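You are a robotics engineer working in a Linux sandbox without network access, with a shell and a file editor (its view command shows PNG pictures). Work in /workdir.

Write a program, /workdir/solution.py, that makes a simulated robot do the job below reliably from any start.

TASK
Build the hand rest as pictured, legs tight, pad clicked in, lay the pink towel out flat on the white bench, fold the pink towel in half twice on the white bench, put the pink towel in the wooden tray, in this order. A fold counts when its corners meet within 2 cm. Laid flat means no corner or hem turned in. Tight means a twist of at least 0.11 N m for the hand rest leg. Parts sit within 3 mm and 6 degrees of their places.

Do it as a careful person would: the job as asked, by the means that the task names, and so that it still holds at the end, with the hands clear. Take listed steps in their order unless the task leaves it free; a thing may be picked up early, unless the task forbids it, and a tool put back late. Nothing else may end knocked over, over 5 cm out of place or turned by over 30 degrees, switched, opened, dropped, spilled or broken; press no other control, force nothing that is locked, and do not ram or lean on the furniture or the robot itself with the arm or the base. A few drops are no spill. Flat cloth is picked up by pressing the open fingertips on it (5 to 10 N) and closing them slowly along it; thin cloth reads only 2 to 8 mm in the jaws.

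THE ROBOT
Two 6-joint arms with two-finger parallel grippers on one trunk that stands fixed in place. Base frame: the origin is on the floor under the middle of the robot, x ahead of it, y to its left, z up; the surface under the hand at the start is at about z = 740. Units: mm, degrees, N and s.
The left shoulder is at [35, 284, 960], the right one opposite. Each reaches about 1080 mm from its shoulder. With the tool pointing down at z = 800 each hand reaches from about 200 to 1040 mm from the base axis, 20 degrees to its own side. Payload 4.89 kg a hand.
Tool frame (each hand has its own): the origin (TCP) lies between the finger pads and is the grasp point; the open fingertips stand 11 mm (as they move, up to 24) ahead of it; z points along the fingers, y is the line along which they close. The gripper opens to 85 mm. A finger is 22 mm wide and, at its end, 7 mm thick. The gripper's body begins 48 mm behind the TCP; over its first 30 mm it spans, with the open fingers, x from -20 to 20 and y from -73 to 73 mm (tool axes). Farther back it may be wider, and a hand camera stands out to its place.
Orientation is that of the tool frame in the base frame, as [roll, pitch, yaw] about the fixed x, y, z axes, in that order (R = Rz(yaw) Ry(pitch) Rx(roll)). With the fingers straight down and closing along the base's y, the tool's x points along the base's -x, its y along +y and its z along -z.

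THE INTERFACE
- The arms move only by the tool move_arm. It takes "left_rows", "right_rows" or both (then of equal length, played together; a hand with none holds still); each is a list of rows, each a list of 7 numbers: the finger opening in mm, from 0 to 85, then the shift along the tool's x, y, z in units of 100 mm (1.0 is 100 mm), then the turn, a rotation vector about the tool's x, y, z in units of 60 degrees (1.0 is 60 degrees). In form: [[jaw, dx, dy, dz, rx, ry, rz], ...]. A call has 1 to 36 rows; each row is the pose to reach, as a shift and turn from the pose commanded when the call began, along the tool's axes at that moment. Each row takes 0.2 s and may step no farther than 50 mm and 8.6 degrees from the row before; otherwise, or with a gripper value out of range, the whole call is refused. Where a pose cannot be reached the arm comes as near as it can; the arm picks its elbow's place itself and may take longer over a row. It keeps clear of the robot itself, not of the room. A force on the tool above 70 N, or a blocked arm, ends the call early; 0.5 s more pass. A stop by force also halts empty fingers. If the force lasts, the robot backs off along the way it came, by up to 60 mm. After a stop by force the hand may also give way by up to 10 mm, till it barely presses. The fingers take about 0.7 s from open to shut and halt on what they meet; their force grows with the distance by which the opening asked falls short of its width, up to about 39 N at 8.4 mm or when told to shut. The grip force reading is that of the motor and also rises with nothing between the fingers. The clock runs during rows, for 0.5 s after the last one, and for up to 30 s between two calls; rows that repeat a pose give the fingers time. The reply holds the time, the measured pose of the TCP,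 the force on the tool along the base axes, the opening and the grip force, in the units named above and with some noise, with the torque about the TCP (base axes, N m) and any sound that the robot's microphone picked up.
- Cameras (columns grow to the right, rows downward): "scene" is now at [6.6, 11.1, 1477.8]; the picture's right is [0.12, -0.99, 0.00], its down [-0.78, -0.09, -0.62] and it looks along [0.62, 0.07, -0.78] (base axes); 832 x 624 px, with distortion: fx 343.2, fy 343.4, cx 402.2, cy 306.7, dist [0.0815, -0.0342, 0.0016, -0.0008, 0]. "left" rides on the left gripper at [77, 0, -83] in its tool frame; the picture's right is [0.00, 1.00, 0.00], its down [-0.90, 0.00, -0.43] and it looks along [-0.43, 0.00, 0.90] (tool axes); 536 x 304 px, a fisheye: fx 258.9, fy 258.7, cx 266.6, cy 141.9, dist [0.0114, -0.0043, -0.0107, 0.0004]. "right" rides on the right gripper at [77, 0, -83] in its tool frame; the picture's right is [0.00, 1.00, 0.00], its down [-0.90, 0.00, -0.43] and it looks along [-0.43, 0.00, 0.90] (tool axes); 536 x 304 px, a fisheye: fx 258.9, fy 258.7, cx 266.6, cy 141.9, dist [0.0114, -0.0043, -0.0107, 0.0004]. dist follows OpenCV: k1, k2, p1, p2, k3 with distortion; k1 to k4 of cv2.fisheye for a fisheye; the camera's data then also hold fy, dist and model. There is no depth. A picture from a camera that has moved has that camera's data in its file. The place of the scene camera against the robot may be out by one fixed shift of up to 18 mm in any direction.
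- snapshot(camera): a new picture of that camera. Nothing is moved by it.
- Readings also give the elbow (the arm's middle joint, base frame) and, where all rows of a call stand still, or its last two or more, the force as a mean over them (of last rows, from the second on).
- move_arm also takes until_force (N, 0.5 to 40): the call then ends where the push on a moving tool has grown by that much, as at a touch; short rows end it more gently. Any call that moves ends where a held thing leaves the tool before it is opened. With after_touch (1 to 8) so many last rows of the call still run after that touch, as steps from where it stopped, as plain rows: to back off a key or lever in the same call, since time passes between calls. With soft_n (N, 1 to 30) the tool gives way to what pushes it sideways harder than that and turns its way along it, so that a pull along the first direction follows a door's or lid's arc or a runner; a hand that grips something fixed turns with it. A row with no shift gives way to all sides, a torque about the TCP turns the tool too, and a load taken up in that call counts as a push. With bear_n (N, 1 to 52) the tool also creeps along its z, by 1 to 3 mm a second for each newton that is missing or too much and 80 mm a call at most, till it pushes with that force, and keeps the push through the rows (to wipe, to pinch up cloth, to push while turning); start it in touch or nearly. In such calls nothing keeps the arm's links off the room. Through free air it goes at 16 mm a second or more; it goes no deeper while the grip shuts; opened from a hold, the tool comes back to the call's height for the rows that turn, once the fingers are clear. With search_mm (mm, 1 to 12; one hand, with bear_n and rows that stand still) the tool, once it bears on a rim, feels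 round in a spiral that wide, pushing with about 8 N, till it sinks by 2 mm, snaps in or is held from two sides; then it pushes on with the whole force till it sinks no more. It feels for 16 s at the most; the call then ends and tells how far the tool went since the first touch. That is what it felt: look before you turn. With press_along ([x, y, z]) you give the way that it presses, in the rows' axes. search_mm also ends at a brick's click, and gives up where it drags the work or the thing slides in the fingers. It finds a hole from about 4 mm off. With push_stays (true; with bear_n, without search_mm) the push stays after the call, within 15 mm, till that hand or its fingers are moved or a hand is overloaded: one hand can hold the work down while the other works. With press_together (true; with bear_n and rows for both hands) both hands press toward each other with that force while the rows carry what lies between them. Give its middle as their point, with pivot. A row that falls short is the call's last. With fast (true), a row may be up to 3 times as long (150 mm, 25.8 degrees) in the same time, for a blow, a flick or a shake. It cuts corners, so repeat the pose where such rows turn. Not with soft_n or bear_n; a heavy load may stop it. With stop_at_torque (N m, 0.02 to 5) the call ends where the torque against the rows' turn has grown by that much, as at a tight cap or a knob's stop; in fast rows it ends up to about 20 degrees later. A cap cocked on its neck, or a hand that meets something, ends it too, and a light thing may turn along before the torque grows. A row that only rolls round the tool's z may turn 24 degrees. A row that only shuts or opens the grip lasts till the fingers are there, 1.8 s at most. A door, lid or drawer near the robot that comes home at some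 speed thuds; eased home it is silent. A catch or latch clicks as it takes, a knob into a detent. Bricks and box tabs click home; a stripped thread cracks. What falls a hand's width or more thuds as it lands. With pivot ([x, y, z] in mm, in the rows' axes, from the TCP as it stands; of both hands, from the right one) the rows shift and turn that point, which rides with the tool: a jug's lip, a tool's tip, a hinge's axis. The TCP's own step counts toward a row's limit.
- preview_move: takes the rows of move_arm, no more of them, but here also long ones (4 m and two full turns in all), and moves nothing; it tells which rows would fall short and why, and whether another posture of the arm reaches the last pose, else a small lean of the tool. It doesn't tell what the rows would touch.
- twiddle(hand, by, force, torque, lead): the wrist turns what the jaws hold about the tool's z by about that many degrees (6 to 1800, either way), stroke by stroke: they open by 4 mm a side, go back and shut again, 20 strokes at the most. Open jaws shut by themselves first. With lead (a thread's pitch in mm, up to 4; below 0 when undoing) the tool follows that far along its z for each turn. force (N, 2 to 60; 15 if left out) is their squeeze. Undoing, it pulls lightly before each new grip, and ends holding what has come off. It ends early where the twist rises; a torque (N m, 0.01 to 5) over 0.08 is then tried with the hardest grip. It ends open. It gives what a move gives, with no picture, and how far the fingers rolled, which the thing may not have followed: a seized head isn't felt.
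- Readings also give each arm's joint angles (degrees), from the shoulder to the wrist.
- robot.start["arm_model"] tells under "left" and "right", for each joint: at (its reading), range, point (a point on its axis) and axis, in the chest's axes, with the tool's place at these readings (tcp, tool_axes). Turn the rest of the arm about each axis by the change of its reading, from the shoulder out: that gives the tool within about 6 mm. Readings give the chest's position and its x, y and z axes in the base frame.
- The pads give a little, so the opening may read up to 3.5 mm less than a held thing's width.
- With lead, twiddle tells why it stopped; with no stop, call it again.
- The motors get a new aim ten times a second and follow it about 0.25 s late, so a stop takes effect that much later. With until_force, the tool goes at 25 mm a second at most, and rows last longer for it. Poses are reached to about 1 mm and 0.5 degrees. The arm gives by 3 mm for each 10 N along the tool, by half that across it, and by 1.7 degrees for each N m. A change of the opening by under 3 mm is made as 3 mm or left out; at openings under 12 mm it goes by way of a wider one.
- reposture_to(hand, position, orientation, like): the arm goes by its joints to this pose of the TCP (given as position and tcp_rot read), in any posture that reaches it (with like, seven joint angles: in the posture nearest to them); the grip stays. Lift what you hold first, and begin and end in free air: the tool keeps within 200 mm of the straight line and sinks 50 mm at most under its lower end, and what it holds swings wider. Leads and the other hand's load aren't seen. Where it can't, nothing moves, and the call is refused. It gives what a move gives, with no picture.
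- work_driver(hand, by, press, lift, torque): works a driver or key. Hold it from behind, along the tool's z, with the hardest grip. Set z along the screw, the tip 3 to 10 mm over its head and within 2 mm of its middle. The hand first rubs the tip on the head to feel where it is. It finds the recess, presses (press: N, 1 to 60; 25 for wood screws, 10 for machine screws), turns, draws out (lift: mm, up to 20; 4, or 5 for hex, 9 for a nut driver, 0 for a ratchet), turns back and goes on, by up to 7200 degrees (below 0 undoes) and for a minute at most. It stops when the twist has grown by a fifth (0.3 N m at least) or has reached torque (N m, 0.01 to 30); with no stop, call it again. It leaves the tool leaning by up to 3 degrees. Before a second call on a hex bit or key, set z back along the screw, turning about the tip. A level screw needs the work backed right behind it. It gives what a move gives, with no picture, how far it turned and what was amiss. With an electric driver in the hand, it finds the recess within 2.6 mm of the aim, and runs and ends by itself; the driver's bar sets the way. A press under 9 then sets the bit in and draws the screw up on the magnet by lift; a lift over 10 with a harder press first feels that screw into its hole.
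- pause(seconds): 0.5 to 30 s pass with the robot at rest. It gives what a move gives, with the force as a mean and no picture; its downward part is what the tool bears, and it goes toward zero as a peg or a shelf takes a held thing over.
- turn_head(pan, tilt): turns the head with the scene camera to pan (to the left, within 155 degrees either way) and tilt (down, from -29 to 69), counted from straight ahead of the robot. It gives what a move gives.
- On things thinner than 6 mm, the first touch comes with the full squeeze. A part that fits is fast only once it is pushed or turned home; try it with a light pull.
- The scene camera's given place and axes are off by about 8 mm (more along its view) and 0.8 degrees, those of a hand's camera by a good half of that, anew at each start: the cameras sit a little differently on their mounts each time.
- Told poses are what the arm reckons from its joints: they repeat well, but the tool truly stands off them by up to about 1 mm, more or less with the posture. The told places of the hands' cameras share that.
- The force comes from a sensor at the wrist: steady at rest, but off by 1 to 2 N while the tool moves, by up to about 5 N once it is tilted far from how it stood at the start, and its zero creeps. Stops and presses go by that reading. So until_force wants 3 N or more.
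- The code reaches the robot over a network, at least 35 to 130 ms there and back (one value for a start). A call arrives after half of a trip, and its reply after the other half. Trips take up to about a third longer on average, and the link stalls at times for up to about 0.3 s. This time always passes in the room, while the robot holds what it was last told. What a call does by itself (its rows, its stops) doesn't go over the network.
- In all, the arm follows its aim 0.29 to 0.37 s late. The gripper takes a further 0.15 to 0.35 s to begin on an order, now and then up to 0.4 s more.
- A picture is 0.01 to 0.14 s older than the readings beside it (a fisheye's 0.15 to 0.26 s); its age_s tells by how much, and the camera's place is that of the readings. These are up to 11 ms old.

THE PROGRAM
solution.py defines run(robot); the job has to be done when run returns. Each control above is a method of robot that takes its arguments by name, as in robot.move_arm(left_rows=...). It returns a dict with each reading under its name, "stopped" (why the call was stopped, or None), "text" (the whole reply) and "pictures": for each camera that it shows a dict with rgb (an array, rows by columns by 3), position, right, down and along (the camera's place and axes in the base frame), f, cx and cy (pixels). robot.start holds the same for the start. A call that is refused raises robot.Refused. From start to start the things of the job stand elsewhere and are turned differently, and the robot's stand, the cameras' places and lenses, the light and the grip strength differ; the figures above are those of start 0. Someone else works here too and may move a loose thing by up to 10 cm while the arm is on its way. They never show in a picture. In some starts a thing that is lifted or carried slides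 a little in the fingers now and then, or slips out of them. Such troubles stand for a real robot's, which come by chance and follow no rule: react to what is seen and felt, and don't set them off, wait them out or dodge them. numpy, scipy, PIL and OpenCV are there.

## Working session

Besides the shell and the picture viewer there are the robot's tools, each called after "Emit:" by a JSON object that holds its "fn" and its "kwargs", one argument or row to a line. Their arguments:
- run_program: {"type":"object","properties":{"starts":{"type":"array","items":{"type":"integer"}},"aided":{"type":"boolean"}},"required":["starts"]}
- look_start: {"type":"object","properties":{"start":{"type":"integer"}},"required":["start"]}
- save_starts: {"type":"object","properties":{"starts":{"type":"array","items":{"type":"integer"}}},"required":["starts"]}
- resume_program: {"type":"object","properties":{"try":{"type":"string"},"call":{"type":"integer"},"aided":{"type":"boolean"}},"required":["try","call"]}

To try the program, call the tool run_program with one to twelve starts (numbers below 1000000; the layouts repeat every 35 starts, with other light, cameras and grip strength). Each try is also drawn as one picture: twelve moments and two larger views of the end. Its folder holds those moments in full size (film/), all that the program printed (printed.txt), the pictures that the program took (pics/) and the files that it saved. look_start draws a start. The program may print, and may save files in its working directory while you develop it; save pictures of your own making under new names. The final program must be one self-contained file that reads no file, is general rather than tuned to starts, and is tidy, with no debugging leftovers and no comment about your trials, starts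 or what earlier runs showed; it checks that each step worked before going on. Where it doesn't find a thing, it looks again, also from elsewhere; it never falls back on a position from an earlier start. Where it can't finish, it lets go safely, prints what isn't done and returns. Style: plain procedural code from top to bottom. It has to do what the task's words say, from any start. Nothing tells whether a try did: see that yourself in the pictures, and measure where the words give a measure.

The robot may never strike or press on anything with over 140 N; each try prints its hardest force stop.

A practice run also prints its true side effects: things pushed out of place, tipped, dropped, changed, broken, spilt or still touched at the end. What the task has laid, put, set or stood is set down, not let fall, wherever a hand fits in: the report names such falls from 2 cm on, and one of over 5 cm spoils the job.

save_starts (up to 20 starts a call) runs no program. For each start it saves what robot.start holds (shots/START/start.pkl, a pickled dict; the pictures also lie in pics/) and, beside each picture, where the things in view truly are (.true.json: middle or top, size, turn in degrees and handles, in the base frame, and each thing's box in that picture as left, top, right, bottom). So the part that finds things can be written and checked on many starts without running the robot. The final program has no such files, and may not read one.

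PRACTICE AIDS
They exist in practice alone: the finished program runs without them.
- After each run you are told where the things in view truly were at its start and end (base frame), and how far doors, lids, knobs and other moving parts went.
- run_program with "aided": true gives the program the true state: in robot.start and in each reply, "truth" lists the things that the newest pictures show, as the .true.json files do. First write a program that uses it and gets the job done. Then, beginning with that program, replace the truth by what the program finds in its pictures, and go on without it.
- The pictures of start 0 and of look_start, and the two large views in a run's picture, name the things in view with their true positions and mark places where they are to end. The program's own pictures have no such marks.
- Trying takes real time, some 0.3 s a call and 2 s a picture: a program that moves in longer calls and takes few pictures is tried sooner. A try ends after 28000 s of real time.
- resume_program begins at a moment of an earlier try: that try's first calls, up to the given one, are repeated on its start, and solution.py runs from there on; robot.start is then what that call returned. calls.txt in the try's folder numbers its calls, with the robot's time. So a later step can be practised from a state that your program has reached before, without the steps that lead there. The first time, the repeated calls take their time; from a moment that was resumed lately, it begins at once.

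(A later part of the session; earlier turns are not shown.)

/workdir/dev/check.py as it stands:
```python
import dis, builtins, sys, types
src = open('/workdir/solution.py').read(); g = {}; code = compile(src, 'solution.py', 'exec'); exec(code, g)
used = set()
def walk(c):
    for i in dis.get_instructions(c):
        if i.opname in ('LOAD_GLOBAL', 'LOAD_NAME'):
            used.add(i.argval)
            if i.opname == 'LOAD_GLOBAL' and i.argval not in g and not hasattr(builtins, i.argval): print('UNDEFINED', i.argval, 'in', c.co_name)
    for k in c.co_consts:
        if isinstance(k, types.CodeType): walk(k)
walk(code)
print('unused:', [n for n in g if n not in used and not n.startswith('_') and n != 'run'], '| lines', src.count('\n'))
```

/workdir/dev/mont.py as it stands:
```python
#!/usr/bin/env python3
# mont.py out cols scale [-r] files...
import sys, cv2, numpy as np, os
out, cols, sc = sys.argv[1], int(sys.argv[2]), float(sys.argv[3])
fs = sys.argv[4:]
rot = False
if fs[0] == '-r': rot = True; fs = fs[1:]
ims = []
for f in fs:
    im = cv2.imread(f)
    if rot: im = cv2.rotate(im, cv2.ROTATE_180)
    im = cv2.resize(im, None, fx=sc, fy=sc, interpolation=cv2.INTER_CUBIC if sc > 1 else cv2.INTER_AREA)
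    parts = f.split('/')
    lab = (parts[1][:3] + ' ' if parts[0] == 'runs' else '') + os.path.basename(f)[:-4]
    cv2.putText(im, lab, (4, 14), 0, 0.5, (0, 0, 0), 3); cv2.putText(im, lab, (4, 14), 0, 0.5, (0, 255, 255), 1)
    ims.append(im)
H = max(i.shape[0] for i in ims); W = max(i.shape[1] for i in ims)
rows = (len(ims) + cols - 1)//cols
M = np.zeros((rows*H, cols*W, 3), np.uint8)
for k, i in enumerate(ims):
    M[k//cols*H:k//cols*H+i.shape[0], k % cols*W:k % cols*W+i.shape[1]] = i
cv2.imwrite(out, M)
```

```bash
cd /workdir; grep RESULT runs/027_start146/log.txt; for s in 150 173 165 147 159 163; do ls runs/026_start$s/pics/*left.png | tail -1; done | xargs python3 dev/mont.py w/m.png 3 0.8;  bash dev/L 026_start150 130 | sed -n '/ROSS/,$p' | uniq -w 70;  bash dev/L 026_start173 130 | sed -n '/FOLD1/,$p' | uniq -w 70
```

```text
RESULT 0 800 [(-100, 0), (-60, 0), (0, 0), (60, 0), (90, 0), (130, 0), (170, 0)]
RESULT 0 855 [(-100, 0), (-60, 0), (0, 0), (60, 0), (90, 0), (130, 0), (170, 0)]
RESULT 0 905 [(-100, 0), (-60, 1), (0, 1), (60, 0), (90, 1), (130, 1), (170, 1)]
RESULT 20 800 [(-100, 0), (-60, 0), (0, 0), (60, 0), (90, 0), (130, 0), (170, 0)]
RESULT 20 855 [(-100, 0), (-60, 0), (0, 0), (60, 0), (90, 0), (130, 0), (170, 1)]
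RESULT 20 905 [(-100, 1), (-60, 0), (0, 0), (60, 0), (90, 0), (130, 1), (170, 1)]
RESULT 45 800 [(-100, 0), (-60, 0), (0, 0), (60, 0), (90, 0), (130, 0), (170, 1)]
RESULT 45 855 [(-100, 1), (-60, 0), (0, 0), (60, 0), (90, 0), (130, 1), (170, 1)]
RESULT 45 905 [(-100, 1), (-60, 0), (0, 0), (60, 0), (90, 0), (130, 1), (170, 1)]
RESULT right hand would fall short: row 1, 2, 3, 4 (row 1: the arm would meet the robot's body; short by 47.0 mm and 7.0 degrees; no clear posture reaches the last pose from here; it does with the tool turned by [0.0, -15.0, 0.0] degrees about the base axes)
RESULT right hand would fall short: row 1, 2, 3, 4 (row 1: the arm would meet the robot's body; short by 43.0 mm and 7.0 degrees; another posture of the arm reaches the last pose)
RESULT right hand would fall short: row 1, 2, 3, 4 (row 1: the arm would meet the robot's body; short by 51.0 mm and 16.0 degrees; another posture of the arm reaches the last pose)
RESULT f=2 193x145 s9 open0.27 top772 ROSS spread 15 [[0,10,4],[-6,11,17],[8,6,22]] slid [1,-12]
rectangle () -> ([463.5,84.1,9.1] [193.5,144.5] 9.47)
towel_unmoved (left ) -> True
TRUE towel [[374,134,767],[367,128,743],[365,138,747],[359,138,761]] [772.0, 0.27]
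#245 t692 {'until_force': 5} l [397.7,86.4,766.3] F[0.1,0.2,1.6] w70.4 
TRUE towel [[417,130,805],[364,114,749],[363,118,763],[361,123,776]] [805.0, 0.23]
#246 t696 {'bear_n': 6} l [398.4,84.8,773.8] F[3.1,0.6,9.3] w14.4 
TRUE towel [[412,134,839],[366,116,779],[364,119,797],[361,127,808]] [839.0, 0.21]
pinch ({left:[397.5,86.4,765.7,-80.3,-12.0,8.0]}  70) -> (left)
TRUE towel [[453,143,895],[406,126,836],[403,128,853],[401,136,864]] [895.0, 0.16]
TRUE towel [[521,155,1019],[474,138,960],[472,141,977],[470,149,988]] [1019.0, 0.09]
TRUE towel [[624,468,1033],[575,434,981],[574,435,996],[571,444,1007]] [1033.0, 0.08]
TRUE towel [[624,468,1033],[575,434,981],[575,435,996],[571,444,1007]] [1033.0, 0.08]
match_block (  (270 200)) -> ([531.4,380.9,24.0] 0.6977147)
fit (  [531.4,380.9,24.0] yellowness) -> ([531.7,381.6,24.4] 0.55)
spot_tray  -> [531.7,381.6,24.4]
find_tray () -> [531.7,381.6,24.4]
TRUE towel [[625,470,1014],[576,436,962],[575,437,977],[571,446,989]] [1014.0, 0.08]
TRUE towel [[624,470,939],[576,436,887],[575,437,902],[572,445,914]] [939.0, 0.08]
TRUE towel [[568,446,909],[523,410,857],[522,411,873],[519,421,884]] [909.0, 0.14]
TRUE towel [[505,422,860],[481,392,801],[478,392,815],[472,401,826]] [860.0, 0.2]
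TRUE towel [[483,410,821],[458,381,760],[454,381,775],[448,389,787]] [821.0, 0.23]
TRUE towel [[445,393,796],[438,370,752],[430,379,781],[430,388,790]] [803.0, 0.25]
TRUE towel [[435,391,775],[438,370,749],[429,379,749],[424,387,763]] [788.0, 0.26]
put_in_tray () -> None
rectangle () -> ([540.2,370.9,27.8] [182.4,137.7] 11.31)
RESULT f=2 182x138 s11 open0.26 top788 TRAY spread 22 [[-4,12,0],[-4,22,14],[7,20,26]] off [3,-13] 3
The job is done.
RESULT f=1 386x145 s11 open0.52 top763 FOLD1 [3,5,5] [3,-3,6] vis [-2,3,8,1]
rectangle () -> ([559.5,34.1,-1.2] [386.3,145.4] 10.53)
towel_unmoved (left ) -> True
towel_unmoved (right ) -> True
TRUE towel [[368,97,743],[746,96,744],[748,93,749],[371,102,748]] [763.0, 0.52]
#303 t802 {'until_force': 5} l [752.4,73.8,773.0] F[-0.5,0.1,1.2] w40.1 r [733.0,-35.4,773.5] F[-0.1,0.2,-0.1] w40.3 
TRUE towel [[377,89,743],[743,88,742],[746,75,743],[380,94,748]] [763.0, 0.49]
#304 t811 {'bear_n': 6} l [750.1,73.3,766.0] F[-0.5,0.0,6.5] w4.3 r [732.3,-31.9,768.5] F[-1.0,1.6,6.6] w4.1 
TRUE towel [[380,89,743],[758,91,746],[745,75,780],[383,94,748]] [794.0, 0.5]
pinch ({left:[752.9,73.9,773.8,-1.0,-15.0,0.0],right:[732.2,-35.1,773.3,-91.0,-19.0,0.0]} ) -> (left right)
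TRUE towel [[380,89,743],[757,93,746],[745,75,755],[383,94,748]] [770.0, 0.5]
TRUE towel [[380,89,743],[758,93,744],[759,95,750],[383,94,748]] [763.0, 0.51]
fold_across () -> None
rectangle () -> ([572.7,29.3,0.6] [386.0,143.7] 10.54)
RESULT f=1 386x144 s11 open0.51 top763 ROSS spread 379 [[3,5,5],[379,2,7],[378,0,1]] slid [12,-8]
rectangle () -> ([572.7,29.3,0.6] [386.0,143.7] 10.54)
towel_unmoved (left ) -> True
towel_unmoved (right ) -> True
TRUE towel [[380,89,743],[758,93,744],[759,94,749],[383,94,748]] [763.0, 0.51]
#321 t843 {'until_force': 5} l [763.7,73.2,773.9] F[-0.2,0.2,1.3] w40.1 r [745.1,-36.9,773.6] F[0.0,0.0,-0.2] w40.1 
TRUE towel [[389,82,743],[750,74,742],[754,75,742],[392,87,748]] [763.0, 0.49]
#322 t851 {'bear_n': 6} l [761.2,72.2,766.8] F[-1.1,-2.1,6.8] w6.7 r [745.1,-32.8,768.8] F[0.0,2.6,6.8] w4.3 
TRUE towel [[393,82,743],[750,74,779],[754,75,779],[397,87,748]] [797.0, 0.48]
pinch ({left:[763.5,73.1,773.8,-0.1,-15.0,0.0],right:[744.5,-36.2,773.3,-90.1,-19.0,0.0]} ) -> (left right)
TRUE towel [[393,82,743],[701,73,832],[704,75,833],[396,87,748]] [846.0, 0.42]
TRUE towel [[393,82,743],[611,73,866],[615,75,868],[396,87,748]] [880.0, 0.31]
TRUE towel [[393,82,743],[546,74,847],[550,75,848],[396,87,748]] [861.0, 0.29]
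TRUE towel [[393,82,743],[471,71,799],[474,72,800],[396,87,748]] [813.0, 0.26]
TRUE towel [[383,79,743],[446,71,769],[449,73,770],[386,84,748]] [783.0, 0.25]
TRUE towel [[383,79,743],[453,81,774],[447,87,778],[386,84,748]] [787.0, 0.25]
TRUE towel [[383,79,743],[379,81,766],[364,84,749],[386,84,748]] [774.0, 0.27]
fold_across () -> None
rectangle () -> ([470.1,25.5,6.1] [200.4,145.4] 19.30)
RESULT f=2 200x145 s19 open0.27 top774 ROSS spread 22 [[4,5,5],[-18,7,6],[-4,2,23]] slid [15,-18]
rectangle () -> ([470.1,25.5,6.1] [200.4,145.4] 19.30)
towel_unmoved (left ) -> True
TRUE towel [[383,79,743],[379,81,766],[366,84,744],[386,84,747]] [774.0, 0.27]
#342 t889 {'until_force': 5} l [406.8,33.0,766.2] F[0.4,0.4,2.0] w70.1 
TRUE towel [[386,68,743],[410,68,817],[375,76,750],[383,76,759]] [817.0, 0.22]
#343 t894 {'bear_n': 6} l [407.4,31.2,774.4] F[2.5,0.3,8.4] w13.9 
TRUE towel [[387,70,779],[410,69,853],[375,77,787],[384,78,795]] [853.0, 0.2]
pinch ({left:[406.8,33.4,765.7,-77.6,-12.0,8.0]}  70) -> (left)
TRUE towel [[426,81,833],[449,80,906],[414,88,840],[423,89,849]] [906.0, 0.15]
TRUE towel [[495,95,959],[520,95,1031],[483,102,966],[491,103,975]] [1031.0, 0.09]
TRUE towel [[578,446,977],[614,440,1047],[567,456,988],[578,455,995]] [1047.0, 0.09]
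TRUE towel [[578,446,977],[615,440,1047],[567,456,988],[578,455,995]] [1047.0, 0.09]
match_block (  (270 200)) -> ([495.4,409.0,0.0] 0.7001224)
fit (  [495.4,409.0,0.0] yellowness) -> ([498.5,410.1,0.4] 0.55)
spot_tray  -> [498.5,410.1,0.4]
find_tray () -> [498.5,410.1,0.4]
TRUE towel [[578,447,958],[615,441,1028],[567,456,969],[578,456,976]] [1028.0, 0.09]
TRUE towel [[577,447,882],[614,441,952],[566,457,893],[577,456,901]] [952.0, 0.08]
TRUE towel [[519,446,853],[554,440,923],[508,456,864],[518,455,871]] [923.0, 0.13]
TRUE towel [[472,446,803],[507,440,874],[461,456,814],[471,455,822]] [874.0, 0.19]
TRUE towel [[446,446,762],[482,440,832],[435,456,773],[445,455,780]] [832.0, 0.21]
TRUE towel [[415,440,749],[441,451,820],[410,452,801],[426,452,793]] [820.0, 0.24]
TRUE towel [[415,440,749],[408,452,785],[392,453,765],[405,448,763]] [786.0, 0.26]
put_in_tray () -> None
rectangle () -> ([497.4,393.0,7.3] [187.4,138.4] 13.18)
RESULT f=2 187x138 s13 open0.26 top786 TRAY spread 26 [[-9,9,14],[-21,16,16],[-5,13,36]] off [-3,-17] 7
The job is done.
```

View /workdir/w/m.png

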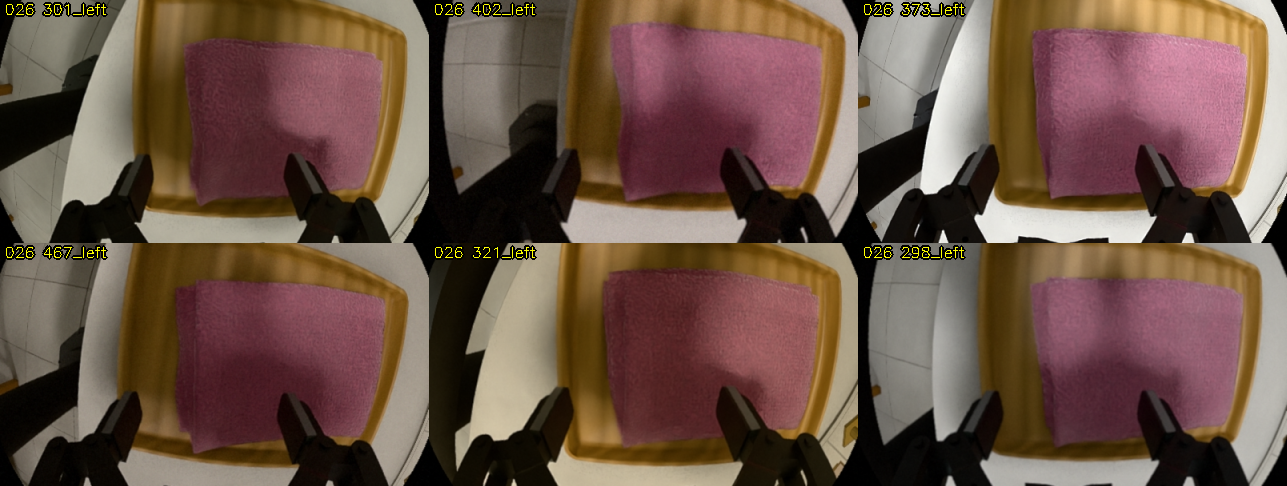

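```bash
cd /workdir && wc -l src/*.py && cat src/a_motion.py && cat dev/build.sh && cat dev/R dev/L dev/V dev/X
```

```text
  189 src/a_motion.py
  214 src/b_vision.py
  219 src/c_rest.py
  257 src/d_cloth.py
  115 src/e_fold.py
   29 src/z_run.py
 1023 total
import math

import cv2
import numpy as np
from scipy.optimize import least_squares
from scipy.spatial.transform import Rotation

STEPS = ('build the hand rest', 'lay the towel flat', 'fold the towel twice', 'put the towel in the tray')
HANDS = ('left', 'right')
BENCH_Z = 740.0
BOARD_Z = 746.0
BOARD = (340, 270)
BASE = (190, 66)
DECK = (210, 58)
PAD = (197, 50)
LEG = (24, 24)
TRAY = (270, 200)
TOWEL = (381, 279)
DOUBLED = (384, 144)
QUARTERED = (195, 144)
STUD_OFFSET = 65
LEG_TORQUE = 0.18
CAMERA_IN_TOOL = np.array([77.0, 0.0, -83.0])
MOUNT_SPREAD = np.array([2.5, 2.5, 4, 0.25, 0.25, 0.25, 0.1, 0.1, 0.2])
HAND_BALLS = np.array([[0, 22, 10, 12], [0, -22, 10, 12], [0, 45, -50, 27], [0, -45, -50, 27],
                       [77, 0, -83, 23], [0, 0, -100, 45], [0, 0, -200, 55]])
FINGERS_DOWN = np.diag([-1.0, 1.0, -1.0])

state = {}


def first_found(attempts, trouble):
    """The result of the first attempt that gives one. Attempts are made only as they are needed."""
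    for result in attempts:
        if result is not None:
            return result
    raise RuntimeError(trouble)


# ---------------------------------------------------------------- geometry

def unit(v):
    return np.asarray(v, float) / np.linalg.norm(v)


def way(degrees):
    return np.array([math.cos(math.radians(degrees)), math.sin(math.radians(degrees))])


def bearing(v):
    return math.degrees(math.atan2(v[1], v[0]))


def wrap(degrees, period=360):
    return (degrees + period / 2) % period - period / 2


def distance(a, b):
    return math.hypot(a[0] - b[0], a[1] - b[1])


def pose(xy, z, yaw=0.0, pitch=0.0, roll=0.0):
    """A pose of the TCP. At zero angles the fingers point down and the camera looks ahead.

    Pitch leans the fingers the way the camera looks, roll leans them to its left.
    """
    return np.array([xy[0], xy[1], z, yaw, pitch, roll], float)


def tool_axes(p):
    return Rotation.from_euler('ZYX', [p[3], -p[4], p[5]], degrees=True).as_matrix() @ FINGERS_DOWN


def shifted(p, by):
    return p + np.r_[by, np.zeros(6 - len(by))]


def tips_at(p, opening=0):
    """The pose that brings the middle of the fingertips, not the TCP, to p."""
    lead = math.sqrt(57 ** 2 - (opening / 2 - 5.5) ** 2) - 32.6
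    return shifted(p, -lead * tool_axes(p)[:, 2])


# ---------------------------------------------------------------- motion

def reading(hand, name):
    return np.array(state['reply'][f'{hand}_{name}'], float)


def measured(hand):
    axes = Rotation.from_euler('xyz', reading(hand, 'tcp_rot'), degrees=True).as_matrix()
    yaw, nod, roll = Rotation.from_matrix(axes @ FINGERS_DOWN).as_euler('ZYX', degrees=True)
    return np.r_[reading(hand, 'position'), yaw, -nod, roll]


def aim(hand):
    return state['aim'][hand].copy()


def take_reply(reply, goals):
    """Keeps track of the commanded poses, which rows count from. A loaded arm lags behind its own."""
    state['reply'] = reply
    for hand, goal in goals.items():
        now, force = measured(hand), reading(hand, 'wrist_force')
        if np.linalg.norm(force) > 4:
            along = tool_axes(now)[:, 2]
            now = shifted(now, -0.15 * (force + along * (force @ along)))
        miss = now - goal
        miss[3] = wrap(miss[3])
        arrived = np.linalg.norm(miss[:3]) < 1.5 and np.linalg.norm(miss[3:]) < 1
        state['aim'][hand] = goal + miss * (0.25 if arrived else 1)
    return reply


def row(start, goal, opening):
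    back = tool_axes(start).T
    turn = Rotation.from_matrix(back @ tool_axes(goal)).as_rotvec(degrees=True)
    return np.r_[opening, back @ (goal - start)[:3] / 100, turn / 60].tolist()


def can_reach(goals):
    rows = {f'{hand}_rows': [row(aim(hand), p, 40) for p in np.linspace(aim(hand), goal, 5)[1:]]
            for hand, goal in goals.items()}
    return 'fall short' not in state['robot'].preview_move(**rows)['text']


def play(tracks, **options):
    """Runs {hand: [(pose, opening), ...]} row by row; it ends early if a call is stopped."""
    for first in range(0, len(next(iter(tracks.values()))), 36):
        rows, goals = {}, {}
        for hand, track in tracks.items():
            start, part = aim(hand), track[first:first + 36]
            if np.linalg.norm(part[0][0][:3] - start[:3]) > 49 or np.linalg.norm(part[0][0][3:] - start[3:]) > 8.5:
                return state['reply']
            rows[f'{hand}_rows'] = [row(start, p, opening) for p, opening in part]
            goals[hand], state['opening'][hand] = part[-1]
        if take_reply(state['robot'].move_arm(**rows, **options), goals)['stopped']:
            break
    return state['reply']


def move(paths, opening=None, step=40, hold=0, **options):
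    """Takes the hands together through {hand: [pose, ...]}; tells whether they got to the end."""
    tracks = {hand: [] for hand in paths}
    last = {hand: aim(hand) for hand in paths}
    for goals in zip(*paths.values()):
        legs = {hand: goal - last[hand] for hand, goal in zip(paths, goals)}
        count = 1 + int(max(max(np.linalg.norm(leg[:3]) / step, np.linalg.norm(leg[3:]) / 7) for leg in legs.values()))
        for hand, leg in legs.items():
            jaw = state['opening'][hand] if opening is None else opening
            tracks[hand] += [(last[hand] + leg * (i + 1) / count, jaw) for i in range(count)]
            last[hand] = last[hand] + leg
    reply = play({hand: track + track[-1:] * hold for hand, track in tracks.items()}, **options)
    return not reply['stopped'] and all(np.linalg.norm((aim(hand) - last[hand])[:3]) < 6 for hand in paths)


def fingers(hands, openings, **options):
    return play({hand: [(aim(hand), opening) for opening in openings] for hand in hands}, **options)


def travel(goals, opening=None, clear=905, hold=0):
    """Goes to {hand: pose} by way of a height that clears everything on the work surface."""
    paths = {}
    for hand, goal in goals.items():
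        up, over = aim(hand), goal.copy()
        up[2], over[2] = max(up[2], clear), max(over[2], clear)
        paths[hand] = [up, over, goal]
    return move(paths, opening, hold=hold)


def withdraw(goals):
    """Takes empty hands out of the way. An arm that cannot rise where it is first draws in a little."""
    for _ in range(3):
        if not goals or travel(goals, 85):
            return
        for hand, goal in goals.items():
            move({hand: [0.85 * aim(hand) + 0.15 * goal]}, step=15)
    raise RuntimeError('an arm cannot get clear')


def park(*hands):
    withdraw({hand: pose((340, 470 if hand == 'left' else -600), 1080) for hand in hands})


def begin(robot):
    state.update(robot=robot, reply=robot.pause(seconds=0.5), cast={}, done=0)
    state['aim'] = {hand: measured(hand) for hand in HANDS}
    state['opening'] = {hand: 85 for hand in HANDS}
    state['mount'] = {camera: np.zeros(len(MOUNT_SPREAD)) for camera in (*HANDS, 'scene')}
#!/bin/bash
cd /workdir
if [ -z "$1" ]; then cat src/[a-z]_*.py > solution.py; else (cat src/[a-z]_*.py dev/hook.py; for f in "$@"; do cat dev/$f.py; done) > solution.py; fi
python3 dev/check.py
#!/bin/bash
for r in /workdir/runs/$1_start*; do echo "## ${r##*start} spans: $(grep -h '^ *hold_up' $r/log.txt | awk '{printf "%d ", $NF}')"; grep -h "RESULT\|blocked\|fell short\|left the\|Error" $r/log.txt | sed "s/RESULT //; s/'//g; s/, spine.*}//" | cut -c1-190; done
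#!/bin/bash
grep -v "snap \|darkness" /workdir/runs/$1/log.txt | sed 's/<([0-9, ]*)>//g; s/(<pic>[ <pic>]*)//; s/stopped in row \([0-9]*\) ([a-z]* hand): /row\1 /; s/the force on the tool changed.*/TOUCH/; s/; the commanded.*//; s/^ *//' | cut -c1-${2:-200}
#!/bin/bash
# newest run: results + last n left pictures
cd /workdir; date; r=$(ls runs | tail -1); echo $r; bash dev/L $r 130 | tail -n +10 | awk '{k=$0; gsub(/[0-9],/,",",k); gsub(/[0-9]\]/,"]",k); if (k!=p) print; p=k}' | grep "${2:-.}"; ls runs/$r/pics/*left.png | tail -${1:-6} | xargs python3 dev/mont.py w/m.png 3 0.8
#!/bin/bash
# usage: X name < body
cd /workdir; (cat dev/xlib.py; cat) > dev/$1.py; bash dev/build.sh $1
```

```bash
cd /workdir && cat src/b_vision.py
```

```text
# ---------------------------------------------------------------- pictures

def develop(camera, raw):
    """A picture with its colours scaled so that the bench is white, and the fingers blanked out.

    A close picture that shows too little of the bench keeps the colour cast of the one before.
    """
    rgb = raw['rgb'].astype(np.float32)
    pixels = rgb[::4, ::4].reshape(-1, 3)
    white = np.median(pixels[np.argsort(pixels.min(1))[-len(pixels) // 4:]], axis=0)
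    if raw['position'][2] > 1100 or abs(white / white[1] - state['cast'][camera]).max() < 0.05:
        state['cast'][camera] = white / white[1]
    rgb /= white[1] * state['cast'][camera]
    if camera in HANDS:
        v, u = np.mgrid[:rgb.shape[0], :rgb.shape[1]]
        aside, below = abs(u - raw['cx']) - 0.78 * state['opening'][camera], v - raw['cy']
        rgb[(aside > 0) & (below > 22 + 0.5 * np.maximum(aside - 54, 0)) | (below > 130)] = np.nan
    return dict(raw, camera=camera, rgb=rgb, position=np.array(raw['position'], float),
                axes=np.array([raw['right'], raw['down'], raw['along']], float))


def photo(camera):
    return develop(camera, state['robot'].snapshot(camera=camera)['pictures'][camera])


def glance(pan):
    state['robot'].turn_head(pan=pan, tilt=55)
    return photo('scene')


def look(hand, at, height, yaw=0.0, slant=0.0):
    """A picture of a place on the bench from that height, clear of the fingers."""
    eye = pose(at[:2] - way(yaw) * height * math.tan(math.radians(slant)), BOARD_Z + height, yaw, slant - 14.5)
    travel({hand: shifted(eye, -tool_axes(eye) @ CAMERA_IN_TOOL)}, 85 if state['opening'][hand] else 0, hold=2)
    return photo(hand)


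def project(picture, points, mount=None):
    mount = state['mount'][picture['camera']] if mount is None else mount
    twist, sag = Rotation.from_rotvec([mount[3:6], [*mount[6:8], 0]], degrees=True).as_matrix()
    q = ((points - picture['position']) @ (sag @ picture['axes'].T) - mount[:3]) @ twist
    k = picture['dist']
    off_axis = np.hypot(q[..., 0], q[..., 1]) + 1e-9
    angle = np.arctan2(off_axis, q[..., 2])
    if picture['model'] == 'fisheye':
        scale = angle * np.polyval([k[3], k[2], k[1], k[0], 1], np.minimum(angle, 1.3) ** 2) / off_axis
        x, y = q[..., 0] * scale, q[..., 1] * scale
    else:
        r = np.tan(np.minimum(angle, 1.03))
        x, y = q[..., 0] * r / off_axis, q[..., 1] * r / off_axis
        scale = np.polyval([k[4], k[1], k[0], 1], r ** 2) + 2 * (k[2] * y + k[3] * x)
        x, y = x * scale + k[3] * r ** 2, y * scale + k[2] * r ** 2
    return np.stack([picture['f'] * x + picture['cx'], picture['fy'] * y + picture['cy']], -1)


def colours_at(picture, pixels):
    return cv2.remap(picture['rgb'], pixels.astype(np.float32), None, cv2.INTER_LINEAR, borderValue=(np.nan,) * 3)


def grid(middle, half, cell):
    x, y = (np.arange(m - h, m + h, cell) for m, h in zip(middle, half))
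    return np.stack(np.meshgrid(x, y, indexing='ij'), -1)


def top_view(picture, places, z):
    """The colours that a picture shows at a grid of places at height z; NaN where it shows nothing."""
    return colours_at(picture, project(picture, np.dstack([places, np.full(places.shape[:2], z)])))


def seen_as(test, pictures, places, z):
    return np.any([test(top_view(picture, places, z)) for picture in pictures], 0)


def tints(rgb):
    return np.log((rgb[..., 0] + 0.03) / (rgb[..., 1] + 0.03)), np.log((rgb[..., 2] + 0.03) / (rgb[..., 1] + 0.03))


def is_pink(rgb):
    red, blue = tints(rgb)
    return (red > 0.15) & (blue > 0.15 * red) & (blue < 0.8 * red) & (rgb[..., 0] > 0.15)


def is_purple(rgb):
    red, blue = tints(rgb)
    return (blue > 0.08) & (blue > 0.8 * red) & (red > -0.03) & (rgb[..., 2] - rgb[..., 1] > 0.05)


def is_yellow(rgb):
    red, blue = tints(rgb)
    return (red - blue > 0.25) & (blue < -0.1) & (rgb[..., 0] > 0.15)


def is_pad(rgb):
    red, blue = tints(cv2.GaussianBlur(rgb, (3, 3), 0))
    return (red > 0.028) & (red < 0.15) & (red - blue > 0.02) & (blue > -0.14) & (rgb[..., 1] > 0.4)


def darkness(rgb):
    return -rgb[..., 1]


def yellowness(rgb):
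    return rgb[..., 0] - rgb[..., 2]


def blush(rgb):
    return 5 * (rgb[..., 0] - 0.7 * rgb[..., 1] - 0.3 * rgb[..., 2]) + 0.4 * np.minimum(rgb[..., 1], 0.6)


# ---------------------------------------------------------------- rigid things

def block(size, low, high, rounding=0.0):
    """Points on the rims of an upright block with rounded corners."""
    rim = [np.sign(way(a)) * (np.array(size) / 2 - rounding) + rounding * way(a) for a in np.arange(7.5, 360, 15)]
    return np.unique([[*point, z] for point in rim for z in (low, high)], axis=0)


def placed(points, place):
    """Points of a thing in the base frame. A place is [x, y, yaw], or [x, y, yaw, pitch, roll, rise]."""
    x, y, *turn, rise = np.r_[place, np.zeros(6 - len(place))]
    return Rotation.from_euler('ZYX', turn, degrees=True).apply(points - [0, 0, 760]) + [x, y, 760 + rise]


def outline(picture, shape, place, shade, reach):
    """Looks for a convex shape's outline within reach (pixels) of where it is expected.

    Gives points of the shape, the pixels where its shade falls off, the outward directions there,
    and the share of the outline that was found.
    """
    corners = project(picture, placed(shape, place))
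    hull = cv2.convexHull(corners.astype(np.float32), returnPoints=False).ravel()
    points = np.vstack([np.linspace(shape[i], shape[j], 1 + int(distance(corners[i], corners[j]) / 1.5), endpoint=False)
                        for i, j in zip(hull, np.roll(hull, -1))])
    pixels = project(picture, placed(points, place))
    tangent = np.roll(pixels, -1, 0) - np.roll(pixels, 1, 0)
    normals = tangent[:, ::-1] * [1, -1] / (np.linalg.norm(tangent, axis=1)[:, None] + 1e-9)
    steps = np.arange(-reach - 3, reach + 3.1, 0.25)
    profiles = shade(colours_at(picture, pixels[:, None] + steps[:, None] * normals[:, None]))
    seen = np.isfinite(profiles).all(1)
    fall = -np.gradient(cv2.GaussianBlur(np.nan_to_num(profiles) * seen[:, None], (0, 0), 4, sigmaY=1.2), 0.25, axis=1)
    best = 12 + np.argmax(fall[:, 12:-12], axis=1)
    good = seen & (fall[np.arange(len(best)), best] > 0.02) & (abs(steps[best]) < reach - 0.3)
    return points[good], (pixels + steps[best][:, None] * normals)[good], normals[good], good.mean()


def misses(picture, found, place, mount=None):
    points, pixels, normals, _ = found
    return ((project(picture, placed(points, place), mount) - pixels) * normals).sum(1)


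def fit(pictures, shape, place, shade, reaches=(8, 4, 2.5)):
    """Refines a thing's place by its outline; also gives the share of the outline that agrees."""
    guess = place = np.array(place, float)
    for reach in reaches:
        found = [outline(picture, shape, place, shade, reach) for picture in pictures]

        def errors(v):
            return np.concatenate([misses(p, f, v[:-1]) - v[-1] for p, f in zip(pictures, found)]
                                  + [(v[:-1] - guess) / [30, 30, 30, 5, 5, 2][:len(guess)], v[-1:]])

        result = least_squares(errors, np.r_[place, 0], loss='cauchy', f_scale=reach / 5)
        place = result.x[:-1]
    close = abs(result.fun[:-len(result.x)] + result.x[-1]) < 1.8
    return place, close.sum() / max(len(close), 1) * np.mean([f[3] for f in found])


def match_block(mask, places, size):
    """The place where a rectangle best covers the mask with none of it round about, and its score."""
    cell = places[1, 0, 0] - places[0, 0, 0]
    half = (math.hypot(*size) // (2 * cell) + 7) * cell
    offsets = grid((0, 0), (half, half), cell)[1:, 1:]
    best = (-1, None)
    for yaw in range(-90, 90, 3):
        outside = outside_block(offsets, np.array([0, 0, yaw]), size)
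        body, rim = outside < 0, (outside > 1) & (outside < 10)
        score = cv2.filter2D(mask.astype(np.float32), -1, body / body.sum() - 0.5 * rim / rim.sum(),
                             borderType=cv2.BORDER_CONSTANT)
        if score.max() > best[0]:
            best = (score.max(), np.r_[places.reshape(-1, 2)[score.argmax()], yaw])
    return best[::-1]


def outside_block(points, place, size):
    """How far points lie outside a rectangle (below 0: inside)."""
    offsets = np.asarray(points)[..., :2] - place[:2]
    return np.maximum(abs(offsets @ way(place[2])) - size[0] / 2, abs(offsets @ way(place[2] + 90)) - size[1] / 2)


def spot_board(pictures):
    places = grid((560, -150), (450, 600), 5)
    purple = cv2.medianBlur(seen_as(is_purple, pictures, places, BOARD_Z).astype(np.uint8), 3)
    place, score = match_block(cv2.morphologyEx(purple, cv2.MORPH_CLOSE, np.ones((25, 25))), places, BOARD)
    return place if score > 0.5 else None


def calibrate(pictures, board):
    """Works out how a camera really sits on its mount, and the board's place, from the board's outline."""
    shape = block(BOARD, BENCH_Z + 1, BOARD_Z - 1, 12)
    apparent = [fit([picture], shape, board, darkness, (16, 8, 4))[0] for picture in pictures]
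    values = np.r_[board, np.zeros(len(MOUNT_SPREAD))]
    for reach in (7, 4, 2.5):
        found = [outline(picture, shape, place, darkness, reach) for picture, place in zip(pictures, apparent)]

        def errors(v):
            edges = np.concatenate([misses(p, f, v[:3], v[3:]) - v[-1] for p, f in zip(pictures, found)])
            return np.r_[np.arctan(edges * 4 / reach), v[3:] / MOUNT_SPREAD]

        result = least_squares(errors, values)
        values = result.x
        state['mount'][pictures[0]['camera']] = values[3:]
        apparent = [values[:3]] * len(pictures)
    return values[:3], np.mean(abs(result.fun) < 0.8) * np.mean([f[3] for f in found])
```

```bash
cd /workdir && cat src/c_rest.py
```

```text
def survey():
    """Finds the work board and sets each hand's camera true on it."""
    park(*HANDS)
    rough = first_found((spot_board([glance(pan)]) for pan in (-15, -45, 20)), 'the work board is not in sight')
    sightings = (spot_board([look('right', rough, 460, yaw) for yaw in (0, side)]) for side in (-90, 90))
    state['board'] = first_found(sightings, 'the work board is not in sight')
    views = {'right': [((0, 0), 450, -90), ((-130, 30), 240, 0), ((40, 90), 220, 90), ((0, 0), 450, 90)],
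             'left': [((0, 0), 400, -90, 25), ((-130, 160), 280, 0), ((0, 110), 300, 90)]}
    for hand in ('right', 'left'):
        park(*(other for other in HANDS if other != hand))
        results = (calibrate([look(hand, state['board'][:2] + at, height + higher, *angles)
                              for at, height, *angles in views[hand]], state['board']) for higher in (0, 25))
        state['board'] = first_found((board for board, quality in results if quality > 0.42),
                                     f'the {hand} camera cannot make out the work board')
    park('left')


# ---------------------------------------------------------------- the hand rest

def overviews():
    """Pairs of pictures of the work board and what lies round it. What glares in one shows in the other."""
    for yaw, offsets in ((0, ((-70, 90), (60, -110))), (-90, ((-60, 110), (40, -110))), (90, ((60, 70), (-70, -150)))):
        yield [look('right', state['board'][:2] + offset, 440, yaw) for offset in offsets]


def close_looks(place, height, along=0):
    """Two pictures of a long part from opposite sides, so that the camera's errors cancel."""
    return [look('right', place[:2] + side * along * way(place[2]), height, np.clip(place[2] + side * 90, -105, 140), 5)
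            for side in (1, -1)]


def find_plate(name, size, low, high):
    """The place of the base or the deck."""
    places = grid(state['board'], (300, 250), 3)
    for pictures in overviews():
        mask = seen_as(is_yellow, pictures, places, high)
        place, score = match_block(mask, places, DECK)
        if size == BASE:
            place, score = match_block(mask & (outside_block(places, place, DECK) > 6), places, BASE)
        if score > 0.6:
            place, quality = fit(close_looks(place, high - BOARD_Z + 220), block(size, low, high), place, yellowness)
            if quality > 0.6:
                return place
    raise RuntimeError(f'the {name} is not in sight')


def find_pad():
    """The pad's place with its tilt, since it may hang over the edge of the board."""
    places = grid(state['board'], (330, 330), 3)
    for pictures in overviews():
        place, score = match_block(seen_as(is_pad, pictures, places, 772), places, PAD)
        if score > 0.5:
            close = close_looks(place, 280, 70)
            place, quality = fit(close, block(PAD, 748, 776, 7), np.r_[place, 0, 0, 0], blush, (12, 6, 4, 2.5))
            if quality > 0.4:
                return place
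    raise RuntimeError('the pad is not in sight')


def spot_legs(pictures):
    """Rough places of the legs: small patches that are brass from the foot to the top."""
    places, score, legs = grid(state['board'], (300, 250), 2), 0, []
    for picture in pictures:
        _, labels, stats, _ = cv2.connectedComponentsWithStats(is_yellow(picture['rgb']).astype(np.uint8))
        brass = dict(picture, rgb=(stats[:, cv2.CC_STAT_AREA] < 1500)[labels].astype(np.float32))
        levels = [cv2.blur(np.nan_to_num(top_view(brass, places, z)), (11, 11)) for z in (750, 778, 805)]
        score = np.maximum(score, np.mean(levels, 0))
    while score.max() > 0.7:
        legs.append(places.reshape(-1, 2)[score.argmax()])
        score[np.linalg.norm(places - legs[-1], axis=2) < 28] = 0
    return legs


def find_leg(base):
    """A grip on the loose leg nearest to the base, turned so that the fingers miss the other leg."""
    for pictures in overviews():
        legs = [leg for leg in spot_legs(pictures) if outside_block(leg, base, BASE) > 0]
        for leg in sorted(legs, key=lambda leg: outside_block(leg, base, BASE)):
            for side in (90, 0):
                close = look('right', leg, 230, side, 20)
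                place, quality = fit([close], block(LEG, 746, 806, 12), np.r_[leg, 0], yellowness)
                for yaw in (0, 40, -40, 90) if quality > 0.5 else ():
                    room = [outside_block(other, np.r_[leg, yaw], (22, 100)) for other in legs if other is not leg]
                    if min(room, default=99) > 18 and can_reach({'right': pose(leg - 45 * way(yaw), 795, yaw)}):
                        return pose(place, 800, yaw)
    raise RuntimeError('no loose leg is in sight')


def holds(width):
    return abs(reading('right', 'width') - width) < 4


def let_go(width):
    fingers(['right'], [width + 6, width + 20, width + 20])
    move({'right': [shifted(aim('right'), [0, 0, 60])]}, step=20)


def part_unmoved(grip, size):
    """Whether a last look shows the part all over the place where it was found."""
    picture, places = photo('right'), grid(grip, (110, 110), 2)
    inside = outside_block(places, grip[[0, 1, 3]], size) < -5
    rgb = np.vstack([top_view(picture, places, z) for z in (BOARD_Z + 4, grip[2] - 6)])
    seen = np.vstack([inside, inside]) & (rgb[..., 1] > 0.15)
    missing = seen & ~is_yellow(rgb) & ~is_pad(rgb) & (rgb[..., 1] < 1.03)
    return missing.sum() <= 0.07 * seen.sum()


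def grasp(grip, size):
    """Takes hold of a part from above; tells whether it is in the fingers."""
    travel({'right': shifted(grip, [*-45 * way(grip[3]), 55])}, 85, hold=2)
    if not part_unmoved(grip, size):
        return False
    move({'right': [shifted(grip, [0, 0, 45])]}, size[1] + 20, step=15)
    if move({'right': [grip]}, step=5, until_force=6):
        fingers(['right'], [size[1] + 12, size[1] + 4, 0])
        if holds(size[1]):
            return True
    let_go(size[1])
    return False


def touch_down(goal, width, hover):
    """Carries the part over the goal and lowers it till it touches; gives its height over the goal."""
    travel({'right': shifted(goal, [0, 0, hover])}, clear=goal[2] + hover)
    if holds(width):
        move({'right': [shifted(goal, [0, 0, -12])]}, step=3, until_force=4)
    return measured('right')[2] - goal[2] if holds(width) else -math.inf


def feel_for_seat(goal, beside, width):
    """Lowers the part to its seat. A touch beside the seat first tells how far it has slid in the fingers."""
    slide = touch_down(beside, width, 42)
    if slide < -9:
        return False
    goal = shifted(goal, [0, 0, slide])
    if touch_down(goal, width, 14) > 2:
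        fingers(['right'], [0] * 3, bear_n=9, search_mm=5)
        move({'right': [np.r_[measured('right')[:3], goal[3:]]]})
    return holds(width) and abs(measured('right')[2] - goal[2]) < 2.5


def seat(grip, goal, beside, size):
    """Takes a part to its seat and keeps hold of it there. A part that won't sit is put back."""
    width = size[1]
    if not grasp(grip, size):
        return False
    if feel_for_seat(goal, beside, width):
        return True
    if holds(width):
        move({'right': [shifted(aim('right'), [0, 0, 45])]}, step=5)
        touch_down(grip, width, 45)
    let_go(width)
    return False


def screw_on_leg(end):
    """Screws a loose leg tight on the stud at that end of the base; gives the stud's place."""
    base = find_plate('base', BASE, 747, 756.5)
    grip = find_leg(base)
    stud, inward = (base[:2] + end * offset * way(base[2]) for offset in (STUD_OFFSET, STUD_OFFSET - 22))
    if not seat(grip, pose(stud, 815, grip[3]), pose(inward, 811, grip[3]), LEG):
        return None
    for _ in range(3):
        reply = state['robot'].twiddle(hand='right', by=1800, lead=1.25, torque=LEG_TORQUE)
        if take_reply(reply, {'right': aim('right')})['stopped']:
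            break
    joints = reading('right', 'joint angles')
    wrist = joints[0] - joints[6]
    state['aim']['right'][3] = wrist + wrap(measured('right')[3] - wrist)
    let_go(LEG[1])
    if 'rose to the torque' not in (reply['stopped'] or ''):
        raise RuntimeError('a leg does not come tight')
    return stud


def lay_deck():
    """Sets the deck on the pegs of the legs; gives its place there."""
    base = find_plate('base', BASE, 747, 756.5)
    deck = find_plate('deck', DECK, 746, 762)
    on_pegs = pose(base[:2] + 15 * way(base[2]), 848, base[2])
    if not seat(pose(deck, 768.5, deck[2]), pose(base, 839, base[2]), on_pegs, DECK):
        return None
    let_go(DECK[1])
    return base


def press_till_click():
    """Presses down, then once more while feeling round; tells whether it clicked."""
    pushes = ({'bear_n': 28}, {'bear_n': 32, 'search_mm': 4})
    return any('snap' in fingers(['right'], [0] * 8, **push)['text'] for push in pushes)


def click_pad():
    """Presses the pad into the deck's rim till it clicks; gives its place there."""
    deck = find_plate('deck', DECK, 817, 833)
    pad = find_pad()
    on_rim = pose(deck, 866, deck[2] + 12)
    if not seat(pose(pad, 779 + pad[5], pad[2], -pad[3]), pose(deck, 862, deck[2]), on_rim, PAD):
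        return None
    clicked = press_till_click()
    let_go(PAD[1])
    if not clicked:
        move({'right': [pose(deck, 915, deck[2])]}, 0, hold=4)
        move({'right': [pose(deck, 875, deck[2])]}, step=4, until_force=5)
        clicked = press_till_click()
        let_go(0)
    if not clicked:
        raise RuntimeError('the pad does not click in')
    return deck


def build_hand_rest():
    for end in (1, -1):
        first_found((screw_on_leg(end) for _ in range(4)), 'a leg does not go on its stud')
    first_found((lay_deck() for _ in range(4)), 'the deck does not go on the legs')
    state['rest'] = first_found((click_pad() for _ in range(4)), 'the pad does not go into the deck')
    park('right')
```

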